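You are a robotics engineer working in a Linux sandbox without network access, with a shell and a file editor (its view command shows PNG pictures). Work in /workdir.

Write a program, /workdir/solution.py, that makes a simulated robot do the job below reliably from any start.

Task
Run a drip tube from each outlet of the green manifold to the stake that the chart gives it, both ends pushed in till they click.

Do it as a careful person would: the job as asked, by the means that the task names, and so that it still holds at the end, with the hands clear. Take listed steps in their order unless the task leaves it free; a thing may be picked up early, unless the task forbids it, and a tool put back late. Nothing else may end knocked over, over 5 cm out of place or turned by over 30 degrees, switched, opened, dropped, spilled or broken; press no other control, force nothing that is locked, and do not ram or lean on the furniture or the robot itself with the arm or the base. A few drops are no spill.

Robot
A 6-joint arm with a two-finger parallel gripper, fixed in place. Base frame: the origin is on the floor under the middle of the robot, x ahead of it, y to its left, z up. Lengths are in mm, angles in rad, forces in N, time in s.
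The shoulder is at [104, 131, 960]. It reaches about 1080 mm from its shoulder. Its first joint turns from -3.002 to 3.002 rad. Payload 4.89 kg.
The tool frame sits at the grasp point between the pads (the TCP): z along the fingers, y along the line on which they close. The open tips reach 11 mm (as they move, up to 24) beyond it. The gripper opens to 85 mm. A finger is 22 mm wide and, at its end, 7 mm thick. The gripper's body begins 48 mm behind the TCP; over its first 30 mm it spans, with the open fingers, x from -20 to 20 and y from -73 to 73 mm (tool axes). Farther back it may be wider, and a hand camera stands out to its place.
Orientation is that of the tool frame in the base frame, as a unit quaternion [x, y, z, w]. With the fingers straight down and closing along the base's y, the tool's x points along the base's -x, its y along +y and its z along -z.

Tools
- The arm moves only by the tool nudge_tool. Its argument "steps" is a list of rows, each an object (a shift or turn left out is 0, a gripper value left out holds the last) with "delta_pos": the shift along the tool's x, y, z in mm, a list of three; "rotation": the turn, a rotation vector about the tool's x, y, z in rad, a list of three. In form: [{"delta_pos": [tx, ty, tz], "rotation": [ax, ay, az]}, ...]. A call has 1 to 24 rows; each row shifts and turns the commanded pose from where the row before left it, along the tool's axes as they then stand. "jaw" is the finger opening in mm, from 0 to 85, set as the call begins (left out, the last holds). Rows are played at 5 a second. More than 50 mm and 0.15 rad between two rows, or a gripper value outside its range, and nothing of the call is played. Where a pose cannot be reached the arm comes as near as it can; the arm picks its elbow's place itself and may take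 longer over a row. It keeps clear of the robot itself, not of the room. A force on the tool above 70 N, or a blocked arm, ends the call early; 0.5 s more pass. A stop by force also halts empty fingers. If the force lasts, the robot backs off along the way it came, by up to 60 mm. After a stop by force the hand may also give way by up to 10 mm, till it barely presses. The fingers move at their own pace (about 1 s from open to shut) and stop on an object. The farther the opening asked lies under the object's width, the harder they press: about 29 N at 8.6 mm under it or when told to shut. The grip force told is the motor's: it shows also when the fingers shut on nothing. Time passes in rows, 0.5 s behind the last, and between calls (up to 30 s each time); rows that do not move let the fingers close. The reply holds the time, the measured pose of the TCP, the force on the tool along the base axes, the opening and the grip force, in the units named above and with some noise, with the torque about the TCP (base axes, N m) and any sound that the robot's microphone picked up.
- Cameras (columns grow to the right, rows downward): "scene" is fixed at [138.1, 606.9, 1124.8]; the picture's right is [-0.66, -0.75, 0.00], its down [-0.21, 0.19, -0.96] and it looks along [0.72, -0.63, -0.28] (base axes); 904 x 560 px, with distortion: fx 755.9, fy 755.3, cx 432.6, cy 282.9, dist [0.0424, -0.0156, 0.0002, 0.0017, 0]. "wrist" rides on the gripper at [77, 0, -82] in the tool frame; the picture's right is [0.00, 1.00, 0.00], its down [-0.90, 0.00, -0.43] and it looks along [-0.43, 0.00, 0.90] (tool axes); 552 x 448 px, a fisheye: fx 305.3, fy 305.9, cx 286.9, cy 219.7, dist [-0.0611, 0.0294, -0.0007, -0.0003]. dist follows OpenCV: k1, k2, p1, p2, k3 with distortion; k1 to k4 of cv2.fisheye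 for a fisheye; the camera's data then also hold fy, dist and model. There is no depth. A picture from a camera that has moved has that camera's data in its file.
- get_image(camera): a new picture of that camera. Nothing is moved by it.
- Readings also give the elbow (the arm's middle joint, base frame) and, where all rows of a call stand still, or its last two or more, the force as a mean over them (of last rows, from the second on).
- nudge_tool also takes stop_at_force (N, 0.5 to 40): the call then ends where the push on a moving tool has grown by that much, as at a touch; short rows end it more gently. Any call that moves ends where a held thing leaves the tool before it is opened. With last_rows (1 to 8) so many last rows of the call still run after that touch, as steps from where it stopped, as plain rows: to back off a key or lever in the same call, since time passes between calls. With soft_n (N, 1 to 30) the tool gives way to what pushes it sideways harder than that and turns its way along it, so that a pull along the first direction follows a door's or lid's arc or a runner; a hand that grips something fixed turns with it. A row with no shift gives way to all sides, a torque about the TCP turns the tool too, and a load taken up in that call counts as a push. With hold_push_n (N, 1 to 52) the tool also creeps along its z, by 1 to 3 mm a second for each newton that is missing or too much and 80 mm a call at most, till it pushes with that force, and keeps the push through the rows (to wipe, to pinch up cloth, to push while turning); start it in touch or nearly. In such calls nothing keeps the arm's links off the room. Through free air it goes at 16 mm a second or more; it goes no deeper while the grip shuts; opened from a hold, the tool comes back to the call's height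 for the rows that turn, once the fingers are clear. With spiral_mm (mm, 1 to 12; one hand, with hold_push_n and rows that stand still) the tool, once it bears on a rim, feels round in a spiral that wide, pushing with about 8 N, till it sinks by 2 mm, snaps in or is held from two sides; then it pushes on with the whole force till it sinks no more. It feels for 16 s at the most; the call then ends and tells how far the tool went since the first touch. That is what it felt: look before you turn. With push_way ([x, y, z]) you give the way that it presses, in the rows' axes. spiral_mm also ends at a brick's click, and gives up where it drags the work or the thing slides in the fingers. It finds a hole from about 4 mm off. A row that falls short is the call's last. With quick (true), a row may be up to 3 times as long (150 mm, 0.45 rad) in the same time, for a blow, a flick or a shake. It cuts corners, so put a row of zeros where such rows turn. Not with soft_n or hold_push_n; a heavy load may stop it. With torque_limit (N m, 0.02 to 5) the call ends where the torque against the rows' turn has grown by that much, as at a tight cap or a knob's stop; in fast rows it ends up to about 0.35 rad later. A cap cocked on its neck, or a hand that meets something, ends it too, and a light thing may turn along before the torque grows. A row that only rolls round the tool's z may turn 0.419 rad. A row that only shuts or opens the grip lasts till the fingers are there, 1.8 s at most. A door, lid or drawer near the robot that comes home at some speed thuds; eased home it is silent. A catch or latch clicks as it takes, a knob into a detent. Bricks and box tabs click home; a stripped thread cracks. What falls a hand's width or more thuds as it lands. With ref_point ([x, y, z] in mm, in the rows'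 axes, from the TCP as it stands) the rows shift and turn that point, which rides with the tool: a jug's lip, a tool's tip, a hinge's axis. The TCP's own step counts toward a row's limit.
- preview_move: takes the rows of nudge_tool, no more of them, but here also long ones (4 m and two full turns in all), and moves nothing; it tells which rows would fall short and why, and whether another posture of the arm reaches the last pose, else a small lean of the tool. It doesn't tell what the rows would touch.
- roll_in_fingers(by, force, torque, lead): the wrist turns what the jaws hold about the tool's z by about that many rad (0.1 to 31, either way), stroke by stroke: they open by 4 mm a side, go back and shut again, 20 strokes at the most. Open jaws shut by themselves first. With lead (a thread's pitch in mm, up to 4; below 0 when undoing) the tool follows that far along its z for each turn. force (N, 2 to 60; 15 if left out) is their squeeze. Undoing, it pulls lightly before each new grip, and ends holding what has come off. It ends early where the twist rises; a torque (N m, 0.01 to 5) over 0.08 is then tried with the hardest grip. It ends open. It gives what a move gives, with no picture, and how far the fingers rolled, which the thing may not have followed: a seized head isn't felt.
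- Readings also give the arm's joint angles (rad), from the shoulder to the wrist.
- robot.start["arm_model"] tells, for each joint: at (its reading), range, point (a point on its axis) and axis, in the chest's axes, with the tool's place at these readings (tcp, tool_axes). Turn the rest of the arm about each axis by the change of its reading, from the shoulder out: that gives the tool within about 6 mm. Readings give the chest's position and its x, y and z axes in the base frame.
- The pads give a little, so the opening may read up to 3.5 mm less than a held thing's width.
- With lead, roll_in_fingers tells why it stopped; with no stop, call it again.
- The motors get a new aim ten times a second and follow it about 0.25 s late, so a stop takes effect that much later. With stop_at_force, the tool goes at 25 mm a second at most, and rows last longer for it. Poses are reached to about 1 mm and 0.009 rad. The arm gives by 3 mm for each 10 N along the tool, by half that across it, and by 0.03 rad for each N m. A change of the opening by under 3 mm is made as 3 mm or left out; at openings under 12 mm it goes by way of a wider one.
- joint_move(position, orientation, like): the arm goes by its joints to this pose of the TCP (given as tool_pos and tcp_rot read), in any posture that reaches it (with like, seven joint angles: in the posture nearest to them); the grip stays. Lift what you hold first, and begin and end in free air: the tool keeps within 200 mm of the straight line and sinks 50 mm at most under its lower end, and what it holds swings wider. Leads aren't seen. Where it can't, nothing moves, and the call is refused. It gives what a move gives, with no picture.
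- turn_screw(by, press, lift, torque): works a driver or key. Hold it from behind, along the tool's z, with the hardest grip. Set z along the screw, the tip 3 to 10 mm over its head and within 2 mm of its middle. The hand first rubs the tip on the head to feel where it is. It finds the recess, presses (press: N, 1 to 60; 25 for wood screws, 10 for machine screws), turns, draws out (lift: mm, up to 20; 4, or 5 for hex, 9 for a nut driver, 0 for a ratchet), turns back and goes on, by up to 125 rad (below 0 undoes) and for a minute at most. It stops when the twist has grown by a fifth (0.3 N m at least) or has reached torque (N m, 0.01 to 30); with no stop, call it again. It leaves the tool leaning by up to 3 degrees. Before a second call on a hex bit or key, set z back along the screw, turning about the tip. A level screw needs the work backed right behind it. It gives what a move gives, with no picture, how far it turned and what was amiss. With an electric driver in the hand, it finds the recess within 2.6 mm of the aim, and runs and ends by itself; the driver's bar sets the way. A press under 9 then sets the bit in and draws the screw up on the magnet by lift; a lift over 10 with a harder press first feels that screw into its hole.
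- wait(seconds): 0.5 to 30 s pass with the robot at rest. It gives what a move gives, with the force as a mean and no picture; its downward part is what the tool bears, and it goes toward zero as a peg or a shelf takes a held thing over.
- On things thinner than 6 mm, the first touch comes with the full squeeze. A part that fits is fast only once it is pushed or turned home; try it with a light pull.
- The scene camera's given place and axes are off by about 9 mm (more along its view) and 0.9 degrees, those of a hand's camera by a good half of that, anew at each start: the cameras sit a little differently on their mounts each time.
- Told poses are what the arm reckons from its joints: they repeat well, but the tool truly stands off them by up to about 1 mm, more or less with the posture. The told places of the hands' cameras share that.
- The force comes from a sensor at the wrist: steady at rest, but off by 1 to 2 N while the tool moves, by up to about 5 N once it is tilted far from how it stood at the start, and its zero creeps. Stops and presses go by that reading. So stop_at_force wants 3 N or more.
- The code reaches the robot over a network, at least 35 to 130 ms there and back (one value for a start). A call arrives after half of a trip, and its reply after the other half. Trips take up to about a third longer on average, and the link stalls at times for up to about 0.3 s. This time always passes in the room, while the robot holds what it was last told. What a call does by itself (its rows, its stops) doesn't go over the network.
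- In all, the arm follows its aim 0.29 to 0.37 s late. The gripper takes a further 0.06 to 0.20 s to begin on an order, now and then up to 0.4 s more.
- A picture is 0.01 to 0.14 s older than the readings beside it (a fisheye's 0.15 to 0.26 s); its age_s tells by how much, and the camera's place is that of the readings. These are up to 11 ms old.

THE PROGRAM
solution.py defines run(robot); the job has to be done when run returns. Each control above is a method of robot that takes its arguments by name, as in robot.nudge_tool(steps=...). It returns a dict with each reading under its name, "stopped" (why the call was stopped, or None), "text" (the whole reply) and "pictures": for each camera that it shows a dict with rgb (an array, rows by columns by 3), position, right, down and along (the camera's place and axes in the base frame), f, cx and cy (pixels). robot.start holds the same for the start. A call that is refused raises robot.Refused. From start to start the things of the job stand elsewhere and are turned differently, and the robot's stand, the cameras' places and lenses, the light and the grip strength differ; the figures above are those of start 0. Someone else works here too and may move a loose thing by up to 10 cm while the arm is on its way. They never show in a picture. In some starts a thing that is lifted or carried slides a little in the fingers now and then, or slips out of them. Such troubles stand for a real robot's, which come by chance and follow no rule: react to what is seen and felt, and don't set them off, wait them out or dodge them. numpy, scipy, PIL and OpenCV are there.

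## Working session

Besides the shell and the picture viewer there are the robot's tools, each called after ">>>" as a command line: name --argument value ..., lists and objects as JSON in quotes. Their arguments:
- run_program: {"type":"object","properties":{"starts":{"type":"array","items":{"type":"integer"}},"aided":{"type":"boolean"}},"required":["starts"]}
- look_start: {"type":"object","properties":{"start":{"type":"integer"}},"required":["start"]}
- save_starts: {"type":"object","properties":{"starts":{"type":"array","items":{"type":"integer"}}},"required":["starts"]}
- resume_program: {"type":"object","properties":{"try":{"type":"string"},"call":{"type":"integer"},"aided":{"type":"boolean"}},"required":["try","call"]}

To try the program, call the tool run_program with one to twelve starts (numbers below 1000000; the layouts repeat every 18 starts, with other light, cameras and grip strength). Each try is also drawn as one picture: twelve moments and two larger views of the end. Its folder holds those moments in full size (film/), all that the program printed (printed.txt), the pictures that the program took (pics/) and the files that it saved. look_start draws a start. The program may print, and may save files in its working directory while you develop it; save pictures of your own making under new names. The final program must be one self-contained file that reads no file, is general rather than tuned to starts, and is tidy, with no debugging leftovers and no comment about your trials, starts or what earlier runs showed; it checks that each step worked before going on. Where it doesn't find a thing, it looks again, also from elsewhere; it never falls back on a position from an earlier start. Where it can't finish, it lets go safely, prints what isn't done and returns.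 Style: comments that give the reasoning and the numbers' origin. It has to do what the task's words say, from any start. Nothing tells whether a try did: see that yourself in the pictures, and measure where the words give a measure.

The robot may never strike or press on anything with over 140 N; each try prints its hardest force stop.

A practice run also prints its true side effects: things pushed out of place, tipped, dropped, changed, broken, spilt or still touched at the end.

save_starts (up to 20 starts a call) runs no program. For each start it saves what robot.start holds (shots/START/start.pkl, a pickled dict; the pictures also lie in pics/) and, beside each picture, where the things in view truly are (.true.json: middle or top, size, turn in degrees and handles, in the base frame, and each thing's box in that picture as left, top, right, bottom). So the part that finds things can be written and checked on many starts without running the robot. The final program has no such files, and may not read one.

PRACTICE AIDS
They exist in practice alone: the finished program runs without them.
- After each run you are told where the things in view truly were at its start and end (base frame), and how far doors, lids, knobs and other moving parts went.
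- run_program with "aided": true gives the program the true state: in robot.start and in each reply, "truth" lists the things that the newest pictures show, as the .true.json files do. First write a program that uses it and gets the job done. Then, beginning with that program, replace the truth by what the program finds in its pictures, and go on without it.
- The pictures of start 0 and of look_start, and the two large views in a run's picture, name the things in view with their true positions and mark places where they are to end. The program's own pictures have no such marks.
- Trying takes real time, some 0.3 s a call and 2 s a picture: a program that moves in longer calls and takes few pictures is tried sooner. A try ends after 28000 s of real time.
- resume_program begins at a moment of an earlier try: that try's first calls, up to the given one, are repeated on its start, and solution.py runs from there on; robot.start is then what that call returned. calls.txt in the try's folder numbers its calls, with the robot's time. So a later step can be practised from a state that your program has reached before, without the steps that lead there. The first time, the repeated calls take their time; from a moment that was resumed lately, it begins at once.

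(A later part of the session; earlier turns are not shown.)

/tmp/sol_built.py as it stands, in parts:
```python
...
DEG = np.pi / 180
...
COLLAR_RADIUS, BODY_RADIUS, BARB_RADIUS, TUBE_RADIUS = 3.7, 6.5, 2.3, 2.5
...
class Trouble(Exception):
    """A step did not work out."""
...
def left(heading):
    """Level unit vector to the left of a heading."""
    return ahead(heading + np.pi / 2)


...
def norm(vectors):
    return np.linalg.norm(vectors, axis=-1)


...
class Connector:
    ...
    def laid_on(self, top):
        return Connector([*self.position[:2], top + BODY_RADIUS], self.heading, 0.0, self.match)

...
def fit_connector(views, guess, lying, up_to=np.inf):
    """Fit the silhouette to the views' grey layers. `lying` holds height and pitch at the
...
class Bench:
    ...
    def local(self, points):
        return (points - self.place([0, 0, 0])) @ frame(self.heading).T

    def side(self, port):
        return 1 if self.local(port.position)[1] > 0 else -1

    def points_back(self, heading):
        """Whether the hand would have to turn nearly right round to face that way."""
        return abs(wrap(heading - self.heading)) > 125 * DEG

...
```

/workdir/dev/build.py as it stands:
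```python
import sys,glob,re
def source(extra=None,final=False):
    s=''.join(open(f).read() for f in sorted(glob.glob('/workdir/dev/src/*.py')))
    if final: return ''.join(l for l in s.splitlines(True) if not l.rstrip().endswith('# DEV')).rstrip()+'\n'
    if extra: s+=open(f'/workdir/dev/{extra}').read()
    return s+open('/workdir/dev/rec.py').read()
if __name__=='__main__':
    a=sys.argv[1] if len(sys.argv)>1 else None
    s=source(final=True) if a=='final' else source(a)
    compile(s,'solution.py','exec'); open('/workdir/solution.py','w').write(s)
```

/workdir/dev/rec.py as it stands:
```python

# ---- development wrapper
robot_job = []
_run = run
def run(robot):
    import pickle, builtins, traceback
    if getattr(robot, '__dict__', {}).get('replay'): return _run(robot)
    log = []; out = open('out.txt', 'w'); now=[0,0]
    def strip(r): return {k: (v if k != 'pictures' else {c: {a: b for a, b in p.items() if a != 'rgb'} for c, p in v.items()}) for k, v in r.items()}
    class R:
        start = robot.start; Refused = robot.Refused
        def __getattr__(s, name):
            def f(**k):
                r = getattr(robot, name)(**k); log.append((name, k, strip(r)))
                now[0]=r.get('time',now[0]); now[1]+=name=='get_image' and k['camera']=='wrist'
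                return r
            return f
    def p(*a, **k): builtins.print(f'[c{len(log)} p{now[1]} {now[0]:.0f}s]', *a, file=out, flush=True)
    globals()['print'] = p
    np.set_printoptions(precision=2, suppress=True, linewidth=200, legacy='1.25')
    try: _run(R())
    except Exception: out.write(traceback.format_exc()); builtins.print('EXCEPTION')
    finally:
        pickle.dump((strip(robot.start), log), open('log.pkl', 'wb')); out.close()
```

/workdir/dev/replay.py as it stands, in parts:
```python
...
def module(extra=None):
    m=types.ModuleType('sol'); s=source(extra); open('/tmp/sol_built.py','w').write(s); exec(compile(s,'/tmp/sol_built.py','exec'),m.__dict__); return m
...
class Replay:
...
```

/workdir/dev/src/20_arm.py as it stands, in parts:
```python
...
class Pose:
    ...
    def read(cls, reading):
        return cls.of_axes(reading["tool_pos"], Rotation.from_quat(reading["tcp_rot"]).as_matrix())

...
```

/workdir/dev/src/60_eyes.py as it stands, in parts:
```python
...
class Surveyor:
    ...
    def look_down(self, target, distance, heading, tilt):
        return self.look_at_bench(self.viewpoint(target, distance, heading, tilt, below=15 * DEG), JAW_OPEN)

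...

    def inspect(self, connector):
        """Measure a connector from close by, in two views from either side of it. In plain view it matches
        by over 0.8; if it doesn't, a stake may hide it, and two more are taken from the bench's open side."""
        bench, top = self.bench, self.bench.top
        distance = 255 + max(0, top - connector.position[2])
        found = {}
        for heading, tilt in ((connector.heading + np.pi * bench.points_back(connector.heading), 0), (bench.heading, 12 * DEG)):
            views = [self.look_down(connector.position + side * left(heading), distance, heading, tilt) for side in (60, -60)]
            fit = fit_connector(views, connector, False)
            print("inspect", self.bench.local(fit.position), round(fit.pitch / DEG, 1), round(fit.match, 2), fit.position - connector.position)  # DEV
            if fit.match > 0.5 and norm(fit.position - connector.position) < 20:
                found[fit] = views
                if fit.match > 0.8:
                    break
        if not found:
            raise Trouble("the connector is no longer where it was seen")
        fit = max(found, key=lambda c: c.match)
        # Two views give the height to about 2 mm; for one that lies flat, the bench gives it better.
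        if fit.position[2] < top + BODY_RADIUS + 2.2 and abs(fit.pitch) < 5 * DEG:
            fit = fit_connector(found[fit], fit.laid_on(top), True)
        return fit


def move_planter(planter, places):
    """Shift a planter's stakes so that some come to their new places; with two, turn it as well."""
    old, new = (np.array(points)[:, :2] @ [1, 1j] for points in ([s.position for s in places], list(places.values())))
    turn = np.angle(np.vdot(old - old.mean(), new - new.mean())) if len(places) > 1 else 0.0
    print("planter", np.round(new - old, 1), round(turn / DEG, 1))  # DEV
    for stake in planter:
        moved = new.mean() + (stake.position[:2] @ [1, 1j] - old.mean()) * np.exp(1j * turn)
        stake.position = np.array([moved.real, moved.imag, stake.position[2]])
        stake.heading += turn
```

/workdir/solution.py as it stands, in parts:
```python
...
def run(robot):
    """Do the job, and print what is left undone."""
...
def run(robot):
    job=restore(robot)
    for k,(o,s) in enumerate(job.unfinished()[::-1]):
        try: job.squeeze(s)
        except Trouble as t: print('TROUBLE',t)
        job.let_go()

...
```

>>> resume_program --try "049_start149" --call 927

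```text
start 149: the program ran to its end; ended at 2569 s after 79 calls; force stops 0; side effects: none; picture: runs/051_start149/film.png
truly, at the start (base frame, mm): drip tube middle [711.0, 43.0, 743.0]; tube connector middle [719.0, 269.0, 746.0], turned -175.0 degrees; tube connector middle [662.0, -182.0, 747.0], turned 155.0 degrees; drip tube middle [842.0, 226.0, 745.0]; tube connector middle [782.0, 448.0, 747.0], turned 20.0 degrees; tube connector middle [860.0, 4.0, 747.0], turned 167.0 degrees; drip tube middle [684.0, 36.0, 746.0]; tube connector middle [761.0, 232.0, 747.0], turned -64.0 degrees; tube connector middle [696.0, -178.0, 747.0], turned -132.0 degrees; drip tube middle [783.0, 120.0, 743.0]; tube connector middle [742.0, 338.0, 746.0], turned 166.0 degrees; tube connector middle [746.0, -104.0, 746.0], turned 146.0 degrees; drip tube middle [854.0, 53.0, 745.0]; tube connector middle [941.0, 264.0, 746.0], turned -30.0 degrees; tube connector middle [821.0, -172.0, 747.0], turned 179.0 degrees; drip tube middle [847.0, 112.0, 745.0]
truly, at the end (base frame, mm): drip tube middle [823.0, 263.0, 780.0]; tube connector middle [905.0, 155.0, 780.0], turned 73.0 degrees; tube connector middle [953.0, 335.0, 842.0], turned -91.0 degrees; drip tube middle [834.0, 272.0, 791.0]; tube connector middle [902.0, 120.0, 780.0], turned -94.0 degrees; tube connector middle [953.0, 406.0, 842.0], turned -91.0 degrees; drip tube middle [782.0, -25.0, 775.0]; tube connector middle [900.0, 83.0, 780.0], turned -91.0 degrees; tube connector middle [859.0, -135.0, 842.0], turned -98.0 degrees; drip tube middle [823.0, 170.0, 778.0]; tube connector middle [896.0, 48.0, 780.0], turned 78.0 degrees; tube connector middle [952.0, 262.0, 842.0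], turned -108.0 degrees; drip tube middle [768.0, -142.0, 797.0]; tube connector middle [890.0, -24.0, 780.0], turned 86.0 degrees; tube connector middle [851.0, -279.0, 842.0], turned 88.0 degrees; drip tube middle [769.0, -92.0, 784.0]
```

```bash
cd /workdir/dev; cat ../runs/051*/out.txt | cut -c1-150
```

```text
[c2 p1 2398s] heads 0.47
[c2 p1 2398s] planter [-1.-1.j -1.-1.j -1.-1.j] 0.0
[c5 p2 2407s] squeeze the stake of line 2 [-29.74  -0.17   0.  ] 0.8 0.97 tilt -24 lean 14
[c13 p2 2422s]   felt 6.700000000000001 [0.65 2.56 0.8 ]
[c15 p3 2424s]   squeezed 4 54.9 21.1  [1.   2.45 1.69]
[c16 p3 2427s]   twisted 54.3 20.2  [1.6  3.24 1.95]
[c17 p3 2434s]   squeezed 7 51.9 24.6  [-2.56  1.97  2.2 ]
[c18 p3 2437s]   twisted 51.6 23.2  [-2.94  2.17  1.68]
[c19 p3 2443s]   squeezed 10 50.1 30.8 snap [-5.77  2.45  2.  ]
[c20 p3 2450s]   squeezed 14 50.1 52.1 snap [-5.81  2.94  2.09]
[c27 p5 2462s] heads 0.47
[c27 p5 2462s] planter [ 0. +2.2j  1.3+2.2j -1.3+2.2j] -1.0
[c30 p6 2470s] squeeze the stake of line 1 [-29.68  -1.21   0.  ] -0.5 0.97 tilt -12 lean 11
[c35 p6 2480s]   felt 4.6000000000000005 [-0.35  1.97  0.43]
[c37 p7 2482s]   squeezed 4 52.5 10.0  [-0.52  2.51  1.58]
[c38 p7 2484s]   squeezed 7 50.1 13.7 snap [-3.9   1.96  0.96]
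[c39 p7 2490s]   squeezed 10 49.5 25.8 snap [-4.74  1.52  0.92]
[c45 p9 2500s] heads 0.43
[c45 p9 2500s] planter [0.+0.j 0.+0.j 0.+0.j] 0.0
[c48 p10 2507s] squeeze the stake of line 6 [-28.3    1.72   0.  ] -2.2 0.97 tilt 0 lean -8
[c53 p10 2518s]   felt 4.6000000000000005 [ 1.28 -2.95  0.17]
[c55 p11 2520s]   squeezed 4 51.3 5.9  [ 4.48 -3.91  0.21]
[c56 p11 2521s]   squeezed 7 49.2 10.2 snap [ 2.91 -4.29 -0.57]
[c57 p11 2528s]   squeezed 10 48.9 21.3 snap [-0.6  -4.09 -0.05]
[c63 p13 2537s] heads 0.43
[c63 p13 2537s] planter [0.+0.j 0.+0.j 0.+0.j] 0.0
[c66 p14 2544s] squeeze the stake of line 5 [-25.94   1.47   0.  ] -1.0 0.98 tilt 0 lean -8
[c71 p14 2554s]   felt 4.6000000000000005 [ 0.89 -2.14 -0.04]
[c73 p15 2556s]   squeezed 4 50.7 3.4  [ 4.98 -3.67 -0.47]
[c74 p15 2558s]   squeezed 7 49.5 12.3 snap [ 5.07 -4.31 -0.87]
[c75 p15 2564s]   squeezed 10 48.9 25.4 snap [ 2.66 -2.73 -2.33]
```

```bash
cd /workdir/dev; python3 - <<'E'
import glob,re,numpy as np
D=[]
for d in sorted(glob.glob('/workdir/runs/04[1-9]_*')):
    try: L=open(d+'/out.txt').read().split('\n')
    except: continue
    for i,l in enumerate(L):
        if '] inspect' in l:
            v=[float(x) for x in re.findall(r'-?\d+\.?\d*(?:e[+-]\d+)?',l.split('inspect')[1])]
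            if v[4]<0.8: print(d.split('/')[-1][1:],re.sub(' +',' ',l)[:100],'|',re.sub(' +',' ',L[i+1].split('] ',1)[1])[:55])
            else: D.append(v[5:8])
D=np.array(D); print(len(D),np.percentile(np.linalg.norm(D[:,:2],axis=1),[50,90,99]))
E
```

```text
41_start24 [c49 p24 106s] inspect [-22.15 300.29 15.86] -25.2 0.77 [-2.07 -0.06 9.36] | draw 26 99 [-36. 220. 6.]
41_start46 [c49 p24 105s] inspect [-37.32 208.95 4.56] 36.5 0.6 [ 0.23 8.79 -1.94] | rake 10 [-30. 132. 2.] 32
42_start43 [c666 p148 1604s] inspect [-183.05 298.4 9.56] -24.4 0.57 [-0.32 -2.67 3.06] | draw 39 0 [-183. 298. 6.]
42_start43 [c692 p157 1656s] inspect [-184.88 298.26 7.53] -20.6 0.56 [-1.15 -2.65 1.03] | draw 52 91 [-168. 217. 6.]
43_start60 [c49 p24 102s] inspect [-22.27 301.13 16.31] -23.4 0.77 [-1.91 -0.61 9.81] | draw 41 99 [-38. 217. 6.]
43_start64 [c49 p24 103s] inspect [-33.28 208.41 -14.11] 46.7 0.58 [ 5.48 7.99 -20.61] | Setback on the line from outlet 3: the connector is no 
43_start64 [c63 p31 145s] inspect [-35.14 208.51 -7.45] 52.4 0.59 [ 4.04 8.28 -13.95] | rake 10 [-32. 129. 2.] 32
43_start67 [c460 p103 1124s] inspect [-54.4 227.28 9.48] -2.3 0.77 [ 0.28 -0.42 2.98] | draw 27 67 [-66. 163. 6.]
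43_start71 [c49 p24 102s] inspect [ 2.47 198.75 6.6 ] -14.4 0.61 [1.5 5.43 0.1 ] | draw 178 147 [-36. 59. 6.]
43_start71 [c810 p166 2027s] inspect [-522.14 -265.48 31.13] -15.2 0.65 [-11.84 -14.57 24.63] | Setback on the line from outlet 2: the connector is no 
43_start71 [c824 p173 2057s] inspect [-27.06 216.47 104.27] 2.6 0.47 [ 19.98 2.46 -25.4 ] | Setback on the line from outlet 2: the connector is no 
43_start71 [c888 p205 2196s] inspect [-513.73 -254.95 22.11] -32.7 0.47 [-9.43 -7.17 2.26] | Setback on the line from outlet 2: the connector is no 
43_start71 [c932 p227 2292s] inspect [-512.77 -248.6 7.78] -33.7 0.5 [-9.4 -3.35 -7.33] | rake 10 [-525. -275. 27.] 25
43_start71 [c968 p241 2366s] inspect [-508.33 -229.95 -1.64] -9.5 0.46 [ -5.59 9.24 -19.68] | Setback on the line from outlet 2: the connector is no 
44_start107 [c49 p24 100s] inspect [ 0.49 197.16 5.41] -12.6 0.63 [ 1.69 3.84 -1.09] | draw 312 179 [-46. 27. 6.]
44_start82 [c49 p24 103s] inspect [-36.72 208.23 4.63] 37.3 0.59 [ 0.96 8.9 -1.87] | rake 10 [-32. 131. 3.] 32
44_start82 [c955 p224 2468s] inspect [-222.66 254.76 8.43] 5.8 0.76 [-0.09 0.38 1.93] | draw 4 0 [-223. 255. 6.]
44_start85 [c687 p148 1660s] inspect [-118.49 306.39 8.22] -30.5 0.57 [-2.05 -0.82 1.72] | draw 21 0 [-118. 306. 6.]
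44_start85 [c711 p156 1710s] inspect [-118.26 306.36 8.87] -33.3 0.56 [-2.27 -0.41 2.37] | Setback on the line from outlet 1: the hand was stopped
44_start85 [c735 p164 1760s] inspect [-117.39 306.42 5.52] -30.2 0.56 [-1.88 -0.44 -0.98] | draw 92 91 [-109. 225. 6.]
44_start89 [c49 p24 100s] inspect [ 0.99 197.6 6.93] 0.6 0.62 [1.47 3.73 0.43] | draw 221 163 [-42. 43. 6.]
44_start89 [c521 p111 1298s] inspect [-82.73 176.53 10.28] 0.2 0.68 [-1.42 -4.04 3.78] | draw 100 0 [-83. 177. 6.]
45_start118 [c49 p24 108s] inspect [-37.57 207.98 -1.52] 44.8 0.59 [ 1.5 8.65 -8.02] | rake 10 [-31. 134. 2.] 32
48_start136 [c49 p24 106s] inspect [-38.44 208.4 -13.53] 48.5 0.62 [ 4.76 8.54 -20.03] | Setback on the line from outlet 3: the connector is no 
48_start136 [c63 p31 152s] inspect [-38.66 208.31 -12.49] 48.7 0.61 [ 4.32 8.4 -18.99] | Setback on the line from outlet 3: the connector is no 
48_start136 [c203 p59 534s] inspect [-38.04 207.42 -13.9 ] 44.1 0.6 [ 5.14 7.28 -20.4 ] | Setback on the line from outlet 5: the connector is no 
48_start136 [c217 p66 577s] inspect [-38.07 207.31 -13.88] 44.1 0.62 [ 5.15 7.34 -20.38] | Setback on the line from outlet 5: the connector is no 
48_start136 [c374 p94 988s] inspect [-37.84 207.81 -15.63] 44.0 0.62 [ 5.28 7.73 -22.13] | Setback on the line from outlet 6: the connector is no 
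48_start136 [c388 p101 1029s] inspect [-38.29 207.36 -12.24] 46.1 0.62 [ 4.44 7.68 -18.74] | Setback on the line from outlet 6: the connector is no 
48_start136 [c637 p161 1666s] inspect [-39.24 208.03 -10.58] 51.3 0.62 [ 3.76 8.09 -17.08] | rake 10 [-32. 136. 2.] 40
48_start143 [c49 p24 103s] inspect [ 0.79 198.6 7.23] -14.7 0.61 [1.47 6.1 0.73] | draw 122 155 [-37. 51. 6.]
49_start154 [c49 p24 109s] inspect [-35.59 210.94 -5.25] 45.5 0.57 [ 3.37 10.98 -11.75] | inspect [-37.52 199.9 6.74] -9.3 0.96 [1.06 0.02 0.24]
49_start155 [c541 p113 1468s] inspect [-223.01 313.03 16.97] -37.7 0.63 [-1.19 -2.23 10.47] | inspect [-227.75 313.99 9.15] -19.2 0.63 [-5.97 -1.5 2.
49_start155 [c545 p115 1476s] inspect [-227.75 313.99 9.15] -19.2 0.63 [-5.97 -1.5 2.65] | draw 13 0 [-228. 314. 6.]
49_start155 [c564 p122 1524s] inspect [-223. 312.86 17.38] -36.6 0.62 [-1.35 -2.71 10.88] | inspect [-227.61 314.16 9.72] -14.6 0.64 [-6.01 -1.62 3
49_start155 [c568 p124 1532s] inspect [-227.61 314.16 9.72] -14.6 0.64 [-6.01 -1.62 3.22] | draw 134 0 [-228. 314. 6.]
49_start155 [c587 p131 1580s] inspect [-223.01 313.05 17.05] -35.7 0.66 [-1.43 -2.64 10.55] | inspect [-227.47 313.73 9.19] -23.1 0.6 [-5.92 -2.17 2.
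49_start155 [c591 p133 1588s] inspect [-227.47 313.73 9.19] -23.1 0.6 [-5.92 -2.17 2.69] | draw 341 0 [-223. 313. 6.]
49_start155 [c610 p140 1639s] inspect [-223. 313.31 15.36] -36.8 0.64 [-1.44 -2.08 8.86] | inspect [-226.64 314.03 8.55] -14.4 0.64 [-5.1 -1.52 2.
49_start155 [c614 p142 1646s] inspect [-226.64 314.03 8.55] -14.4 0.64 [-5.1 -1.52 2.05] | rake 10 [-234. 283. 10.] 25
848 [0.43226131 0.8464809  1.46328083]
```

```bash
cd /workdir/dev; python3 - <<'E'
import re
s=open('src/60_eyes.py').read()
a=s.index('    def inspect(self, connector):'); b=s.index('\n\ndef move_planter')
s=s[:a]+'''    def inspect(self, connector):
        """Measure a connector from close by, in two views from either side of it. In plain view it matches
        by over 0.8; if it doesn't, a stake may hide it, and two more are taken from the bench's open side."""
        bench, top = self.bench, self.bench.top
        distance = 255 + max(0, top - connector.position[2])
        along, still_there = connector.heading + np.pi * bench.points_back(connector.heading), False
        for heading, tilt in ((along, 0), (bench.heading, 12 * DEG)):
            views = [self.look_down(connector.position + side * left(heading), distance, heading, tilt) for side in (60, -60)]
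            fit = fit_connector(views, connector, False)
            print("inspect", self.bench.local(fit.position), round(fit.pitch / DEG, 1), round(fit.match, 2), fit.position - connector.position)  # DEV
            near = norm(fit.position - connector.position) < 20
            if near and fit.match > 0.8:
                # Two views give the height to about 2 mm; for one that lies flat, the bench gives it better.
                flat = fit.position[2] < top + BODY_RADIUS + 2.2 and abs(fit.pitch) < 5 * DEG
                return fit_connector(views, fit.laid_on(top), True) if flat else fit
            still_there |= near and fit.match > 0.5
        if not still_there:
            raise Trouble("the connector is no longer where it was seen")
        # A neighbour that touches it draws the fit askew, so what the wider views showed stands.
        return connector
'''+s[b:]
open('src/60_eyes.py','w').write(s)
E
sed -n '/def inspect/,/^def move_planter/p' src/60_eyes.py | tail -8; cat src/30_view.py; cat replay.py; cat fin.py
```

```text
            still_there |= near and fit.match > 0.5
        if not still_there:
            raise Trouble("the connector is no longer where it was seen")
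        # A neighbour that touches it draws the fit askew, so what the wider views showed stands.
        return connector


def move_planter(planter, places):
# ---------------------------------------------------------------------------- pictures

class View:
    """A picture with its camera. `mount` corrects the told pose: a shift and a rotation
    vector, both in the camera's axes."""

    def __init__(self, picture, mount=np.zeros(6)):
        self.picture = picture
        self.rgb = picture["rgb"]
        u, _, vt = np.linalg.svd(np.array([picture["right"], picture["down"], picture["along"]]).T)
        self.position = picture["position"] + u @ vt @ mount[:3]
        self.axes = u @ vt @ Rotation.from_rotvec(mount[3:]).as_matrix()
        self.focal = np.array([picture["f"], picture.get("fy", picture["f"])])
        self.centre = np.array([picture["cx"], picture["cy"]])
        self.dist = np.array(picture.get("dist", np.zeros(5)), float)
        self.fisheye = picture.get("model") == "fisheye"

    def project(self, points):
        """The pixels of points, by OpenCV's radial lens models."""
        q = (np.asarray(points, float) - self.position) @ self.axes
        r = np.hypot(q[..., 0], q[..., 1]) + 1e-9
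        if self.fisheye:
            t, terms = np.arctan2(r, q[..., 2]), self.dist[:4]
        else:
            t, terms = r / np.maximum(q[..., 2], 1e-3), self.dist[[0, 1, 4]]
        bent = t * np.polyval([*terms[::-1], 1], t * t)
        return q[..., :2] * (bent / r)[..., None] * self.focal + self.centre

    def rays(self, pixels):
        """Unit vectors from the camera through pixels."""
        pixels = np.asarray(pixels, float)
        undistort = cv2.fisheye.undistortPoints if self.fisheye else cv2.undistortPoints
        flat = undistort(((pixels - self.centre) / self.focal).reshape(-1, 1, 2), np.eye(3), self.dist)[:, 0]
        rays = np.c_[flat, np.ones(len(flat))] @ self.axes.T
        return (rays / norm(rays)[:, None]).reshape(pixels.shape[:-1] + (3,))

    def on_plane(self, pixels, point, normal=UP):
        rays = self.rays(pixels)
        return self.position + rays * ((point - self.position) @ normal / (rays @ normal))[..., None]

    def sample(self, points, layer=None):
        """Colours, or values of a layer of the picture, at an array of points; 0 outside it."""
        layer = self.rgb if layer is None else layer
        pixels = self.project(points).astype(np.float32)
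        values = cv2.remap(np.asarray(layer, np.float32), pixels.reshape(-1, pixels.shape[-2], 2), None, cv2.INTER_LINEAR)
        return values.reshape(pixels.shape[:-1] + layer.shape[2:])


def triangulate(sightings):
    """The point nearest to the rays of (view, pixel) pairs."""
    across = [np.eye(3) - np.outer(ray, ray) for ray in (view.rays(pixel) for view, pixel in sightings)]
    return np.linalg.solve(sum(across), sum(a @ view.position for a, (view, _) in zip(across, sightings)))


def disc(radius):
    return cv2.getStructuringElement(cv2.MORPH_ELLIPSE, (2 * radius + 1,) * 2)


def is_green(rgb):
    """The manifold's paint, about (40, 85, 55). Leaves have less blue than red."""
    r, g, b = np.moveaxis(np.asarray(rgb, np.float32), -1, 0)
    return (g > 1.35 * r + 3) & (g > 1.08 * b) & (b > 0.85 * r)


def find_outlet_row(view):
    """The outlets from left to right, or None: an evenly spaced, level row of white marks on
    green, with more marks (the numbers) above it. The nominal pitch gives their distance."""
    rgb = cv2.GaussianBlur(view.rgb, (0, 0), 0.7)
    green = is_green(rgb)
    solid = cv2.morphologyEx(green.astype(np.uint8), cv2.MORPH_CLOSE, disc(7))
    labels, count = ndimage.label(cv2.morphologyEx(solid, cv2.MORPH_OPEN, disc(3)))
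    # Each mark may be off the even spacing by 0.12 of the pitch, some 4 mm.
    best, row = 0.12, None
    for label in 1 + np.flatnonzero(np.bincount(labels.ravel(), minlength=count + 1)[1:] > 400):
        hull = cv2.convexHull(np.argwhere(labels == label)[:, ::-1].astype(np.int32))
        patch = cv2.fillConvexPoly(np.zeros_like(solid), hull, 1) > 0
        white = patch & (rgb.min(2) > 1.2 * np.median(rgb[patch & green, 1]))
        marks, found = ndimage.label(white, np.ones((3, 3)))
        share = np.bincount(marks.ravel(), minlength=found + 1)[1:] / patch.sum()
        # A ring or a digit covers about a hundredth of the manifold.
        kept = 1 + np.flatnonzero((share > 0.002) & (share < 0.05))
        if not LINES < len(kept) < 30:
            continue
        pixels = np.array(ndimage.center_of_mass(white, marks, kept))[:, ::-1]
        if view.rays(pixels)[:, 2].max() > -0.1:
            continue
        level = view.on_plane(pixels, view.position - UP) - view.position
        for a, b in itertools.permutations(level, 2):
            pitch = norm(b - a) / (LINES - 1)
            gaps = norm(np.linspace(a, b, LINES)[:, None] - level) / pitch
            above = np.cross(b - a, level - a)[:, 2] / norm(b - a) / pitch
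            if np.cross(b, a)[2] > 0 and gaps.min(1).max() < best and (above > 0.4).sum() >= 4:
                best = gaps.min(1).max()
                row = view.position + level[gaps.argmin(1)] * OUTLET_PITCH / pitch
    return row


def find_dark_dots(view):
    """Pixels that may be holes, best first: spots darker than all of a ring round them."""
    light = cv2.GaussianBlur(view.rgb.max(2).astype(np.float32), (0, 0), 0.6)
    # In pixels. A hole's own radius is 2 to 6 when it is seen from 450 to 150 mm.
    radii = np.array([2.5, 3.3, 4.3, 5.6, 7.3, 9.5])
    scores = []
    for radius in radii:
        shifts = radius * np.array([ahead(a)[:2] * [1, 0.85] for a in np.arange(12) * 30 * DEG])
        ring = np.min([cv2.warpAffine(light, np.c_[np.eye(2), s], light.shape[::-1]) for s in shifts], 0)
        scores.append((ring - cv2.GaussianBlur(light, (0, 0), radius / 5)) / (ring + 30))
    score = np.max(scores, 0)
    peaks = np.argwhere((score > 0.3) & (score == cv2.dilate(score, disc(5))))
    return sorted((p[::-1].astype(float) for p in peaks), key=lambda p: -score[int(p[1]), int(p[0])])


def find_hole(view, guess, heading, search=5.0):
    """Pixel of the middle of the 6 mm hole near `guess` on an upright face, or None."""
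    cell = 0.25
    x, y = np.meshgrid(*[np.arange(-search - 8, search + 8.1, cell)] * 2)
    face = view.sample(guess + x[..., None] * left(heading) + y[..., None] * UP).max(-1)
    r = np.hypot(*np.mgrid[-26:27, -26:27]) * cell

    def mean_over(image, where):
        return cv2.filter2D(image, -1, (where / where.sum()).astype(np.float32))

    # A hole is dark well inside its radius of 3 mm, and evenly light well outside it.
    rim = (r > 4.3) & (r < 6)
    dark, light = mean_over(face, r < 2), mean_over(face, rim)
    uneven = np.sqrt(np.maximum(mean_over(face * face, rim) - light ** 2, 0))
    score = np.where(np.hypot(x, y) <= search, (light - dark - 1.5 * uneven) / (light + 20), 0)
    peak = np.unravel_index(score.argmax(), score.shape)
    if score[peak] < 0.3:
        return None
    # The middle of what is darker than halfway gives the place to a fraction of a pixel.
    darkness = np.clip((0.6 - (face - dark[peak]) / (light[peak] - dark[peak])) / 0.4, 0, 1)
    cx, cy = x[peak], y[peak]
    for _ in range(3):
        weight = darkness * (np.hypot(x - cx, y - cy) < 4.5)
        cx, cy = np.average(x, weights=weight), np.average(y, weights=weight)
    return view.project(guess + cx * left(heading) + cy * UP)


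def faces(view, port):
    """Whether a hole is near enough and seen squarely enough (within 60 degrees) to be measured."""
    sight = port.position - view.position
    return norm(sight) < 340 and sight @ ahead(port.heading) > 0.5 * norm(sight)


class Port:
    """An outlet or a stake's socket. A connector goes in along `heading`."""

    def __init__(self, position, heading):
        self.position, self.heading = position, heading
        self.name, self.tint = "", None
        self.plugged = self.clicked = False

    def point(self, inward, leftward=0.0, upward=0.0):
        return self.position + np.array([inward, leftward, upward]) @ frame(self.heading)


def adjust(pictures, ports, mount):
    """Fit the hand camera's mount and the holes' places to all sightings. Returns the mount."""
    sightings = []
    for picture in pictures:
        view = View(picture, mount)
        pixels = {k: find_hole(view, p.position, p.heading, 7) for k, p in enumerate(ports) if faces(view, p)}
        seen = [k for k, pixel in pixels.items() if pixel is not None]
        if seen:
            sightings.append((picture, seen, np.array([pixels[k] for k in seen])))
    places = np.ravel([port.position for port in ports])

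    def errors(x):
        points = x[6:].reshape(-1, 3)
        misses = [(View(pic, x[:6]).project(points[seen]) - pixels).ravel() for pic, seen, pixels in sightings]
        # Priors, weighed against 0.2 px: the mount is good to 3 mm and 6 mrad per axis.
        return np.concatenate(misses + [x[:3] * 0.2 / 3, x[3:6] * 0.2 / 0.006, (x[6:] - places) * 0.2 / 20])

    fit = least_squares(errors, np.r_[mount, places], loss="soft_l1", f_scale=0.3, x_scale="jac")
    for port, place in zip(ports, fit.x[6:].reshape(-1, 3)):
        port.position = place
    print("adjust", fit.x[:3].round(2), (fit.x[3:6] / DEG).round(2), [len(s[1]) for s in sightings], np.abs(fit.fun).max().round(2), fit.fun.std().round(2))  # DEV
    return fit.x[:6]


def find_stakes(views, middle, heading):
    """Sockets of the stakes: dots that agree in three views and sit in an evenly coloured face."""
    dots = [find_dark_dots(view)[:40] for view in views]
    stakes = []
    for i, j in itertools.combinations(range(len(views)), 2):
        for a, b in itertools.product(dots[i], dots[j]):
            point = triangulate([(views[i], a), (views[j], b)])
            # Sockets stand in the planters, beside the manifold and some 60 mm above its outlets.
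            offset = point - middle
            if (norm(views[i].project(point) - a) > 2 or not 20 < offset[2] < 120
                    or abs(offset @ ahead(heading)) > 180 or (abs(offset @ left(heading)) < 120 and offset[2] < 50)
                    or any(norm(point - stake.position) < 20 for stake in stakes)):
                continue
            sightings = [(view, find_hole(view, point, heading, 3)) for view in views]
            sightings = [(view, pixel) for view, pixel in sightings if pixel is not None]
            if len(sightings) >= 2:
                stake = Port(triangulate(sightings), heading)
                rings = [face_colours(view, stake) for view, _ in sightings]
                even = [ring for ring in rings if norm(ring.std(0)) < 0.15 * norm(ring.mean(0))]
                if len(even) >= 2:
                    stake.tint = tint(np.mean(even, (0, 1)))
                    stakes.append(stake)
    return stakes


def face_colours(view, port):
    """Colours on a ring of 8 mm round a hole: outside its rim, inside a stake's face."""
    angles = np.arange(0, 360, 15)[:, None] * DEG
    return view.sample(port.position + 8 * (np.cos(angles) * left(port.heading) + np.sin(angles) * UP))


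def tint(colour):
    """A colour's hue as a vector: about 1 long for any vivid paint, short for white."""
    grey = colour.mean(-1, keepdims=True)
    return (colour - grey) / np.hypot(norm(colour - grey)[..., None], 0.3 * grey + 1)


def find_heads(view, planter):
    """Where a planter's sockets are now, or None: the shift and turn that put a small patch of
    its own colour at each stake's head, whose upper part shows best. Such a patch scores about 0.45."""
    heads = np.array([stake.point(STAKE_HALF, 0, 4) for stake in planter])
    middle = heads.mean(0)
    # Wide enough for a planter (half length 115) that someone has moved by 100 mm.
    points = middle + grid(range(-240, 241), range(-240, 241), 0)
    tints = tint(view.sample(points))
    alike = [np.float32(norm(tints - stake.tint) < 0.25) for stake in planter]
    # The difference of two blurs singles out patches of a head's size, 26 mm.
    patches = [cv2.GaussianBlur(layer, (0, 0), 10) - cv2.GaussianBlur(layer, (0, 0), 22) for layer in alike]
    best, places = 0.3, None
    for angle in np.arange(-30, 31) * DEG:
        turn = Rotation.from_rotvec(angle * UP)
        offsets = turn.apply(heads - middle).round().astype(int)
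        score = np.mean([np.roll(patch, -offset[:2], (0, 1)) for patch, offset in zip(patches, offsets)], 0)
        if score.max() > best:
            best, moved = score.max(), points.reshape(-1, 3)[score.argmax()]
            places = {stake: moved + turn.apply(stake.position - middle) for stake in planter}
    print("heads", round(best, 2))  # DEV
    return places


def read_chart(view, middle, heading):
    """The swatches' tints for outlets 1 to 6, or None. The chart leans back behind the manifold.
    In each row, from the top, a line leads from the number to a swatch 0.8 rows past its end."""
    slope = np.cos(25 * DEG) * UP + np.sin(25 * DEG) * ahead(heading)
    sheet = middle + 150 * ahead(heading) + grid(range(320, -80, -1), range(380, -380, -1)) @ [slope, left(heading)]
    rgb = cv2.GaussianBlur(view.sample(sheet), (0, 0), 2, sigmaY=0.7)
    light = rgb.max(2)
    ink = light < 0.8 * cv2.morphologyEx(light, cv2.MORPH_CLOSE, np.ones((11, 1)))
    labels, _ = ndimage.label(ink, np.ones((3, 3)))
    strokes = []
    for label, box in enumerate(ndimage.find_objects(labels), 1):
        y, x = (np.argwhere(labels[box] == label) + [box[0].start, box[1].start]).T
        if np.ptp(x) > 50:
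            line = np.polyfit(x, y, 1)
            if np.std(y - np.polyval(line, x)) < 2.2:
                strokes.append([(end, np.polyval(line, end)) for end in (x.min(), x.max())])
    strokes = np.array(sorted(strokes, key=lambda stroke: stroke[1][1]))
    for (_, first), (_, last) in itertools.combinations(strokes, 2):
        pitch = norm(last - first) / (LINES - 1)
        gaps = norm(np.linspace(first, last, LINES)[:, None] - strokes[:, 1])
        if gaps.min(1).max() < 0.25 * pitch:
            starts, ends = strokes[gaps.argmin(1)].swapaxes(0, 1)
            spots = ends + 0.8 * pitch * (ends - starts) / norm(ends - starts)[:, None]
            return np.array([tint(cv2.getRectSubPix(rgb, (7, 7), tuple(spot)).mean((0, 1))) for spot in spots])
    return None


import pickle,glob,cv2,numpy as np,types,sys
from build import source
np.set_printoptions(precision=2,suppress=True,linewidth=200,legacy='1.25')
def module(extra=None):
    m=types.ModuleType('sol'); s=source(extra); open('/tmp/sol_built.py','w').write(s); exec(compile(s,'/tmp/sol_built.py','exec'),m.__dict__); return m
class End(BaseException): pass
def rundir(run):
    a=str(run).split('_')
    return glob.glob(f'/workdir/runs/{int(a[0]):03d}_'+(f'start{a[1]}' if len(a)>1 else '*'))[0]
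def picfiles(d,c): return sorted(glob.glob(f'{d}/pics/*_{c}.png'),key=lambda f:int(f.split('/')[-1].split('_')[0]))
def load(f):
    import json
    p=json.load(open(f[:-4]+'.json')); p={k:(np.array(v) if isinstance(v,list) else v) for k,v in p.items()}
    p['rgb']=np.ascontiguousarray(cv2.imread(f)[...,::-1]); return p
class Replay:
    class Refused(Exception): pass
    def __init__(s,run,until=10**9):
        s.replay=True; s.dir=rundir(run); s.start,s.log=pickle.load(open(s.dir+'/log.pkl','rb')); s.i=0; s.until=until
        s.files={c:picfiles(s.dir,c) for c in ('scene','wrist')}; s.n={'scene':0,'wrist':0}; s.fill(s.start)
    def fill(s,r):
        for c,p in r['pictures'].items():
            p['rgb']=np.ascontiguousarray(cv2.imread(s.files[c][s.n[c]])[...,::-1]); s.n[c]+=1
    def __getattr__(s,name):
        def f(**k):
            if s.i>=min(len(s.log),s.until): raise End()
            n,kk,r=s.log[s.i]; s.i+=1
            if n!=name: print('DIVERGED at',s.i,n,name); raise End()
            r=dict(r); r['pictures']={c:dict(p) for c,p in r['pictures'].items()}; s.fill(r); return r
        return f
# state of a try that ran without the recorder, from its pictures
from ld import *
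import glob,pickle
def resurvey(run):
    d=rundir(run); files=picfiles(d,'wrist'); st=pickle.load(open(f"/workdir/shots/{run.split('_')[1]}/start.pkl",'rb'))
    class F:
        start=st; n=0
        def nudge_tool(s,steps,jaw=None,**k):
            for r in steps: s.p=s.p+s.A@r['delta_pos']; s.A=s.A@m.Rotation.from_rotvec(r.get('rotation',[0,0,0])).as_matrix()
            return dict(tool_pos=s.p,tcp_rot=m.Rotation.from_matrix(s.A).as_quat(),opening=22,stopped=None,text="",contact_force=[0,0,0])
        def get_image(s,camera): s.n+=1; return dict(pictures=dict(wrist=load(files[s.n])))
    f=F(); j=m.Job(f); f.p=j.arm.aim.position; f.A=j.arm.aim.axes; j.do_rounds=lambda:None; j.work(); j.take_stock(); j.fake=f
    wood=j.bench.place(m.grid(range(-290,-40,10),range(-550,550,10),0))
    j.view=lambda p:m.BenchView(load(files[p]),j.eyes.mount,wood,j.eyes.clear)
    return j
```

```bash
cd /workdir/dev; cat > t_155.py <<'E'
from replay import *
import io,contextlib
m=module(); buf=io.StringIO()
try:
    with contextlib.redirect_stdout(buf): m.run(Replay('49_155',546))
except End: pass
print('\n'.join(l[:160] for l in buf.getvalue().split('\n')[-7:]))
E
timeout 500 python3 t_155.py; python3 build.py final; rm -rf src_052; cp -r src src_052; cd ..; wc solution.py; grep -n "DEV\|open(\|pickle" solution.py; grep -n "print(" solution.py; awk 'length>128' solution.py | wc -l
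```

```text
map snap [(-246, 255, 6, 92, 0.94), (-226, -144, 6, -89, 0.93), (-255, -201, 6, -104, 0.93), (-222, 315, 6, 86, 0.7), (-232, 314, 6, 91, 0.63)]
B (array([-222.,  315.,    6.]), 86) [ 2.29 32.95 41.61]
inspect [-223.01  313.05   16.96] -37.7 0.63 [-1.19 -2.22 10.46]
inspect [-227.77  314.03    9.34] -17.0 0.63 [-5.99 -1.46  2.84]
draw 59 147 [-211.  170.    6.]
Setback on the line from outlet 4: the hand was stopped on its way down.

 1744 11796 94773 solution.py
541:    def shows_open(self, port):
1265:            if port.plugged and view.shows_open(port):
1245:                print(f"Setback on the line from {outlet.name}: {trouble}.")
1266:                print(f"The tube has come out of {port.name}.")
1738:        print(f"Stopped: {trouble}.")
1742:        print("Not done: no tube has clicked into " + (", ".join(missing) or "any port") + ".")
1744:        print("All lines are run, and every end has clicked.")
0
```

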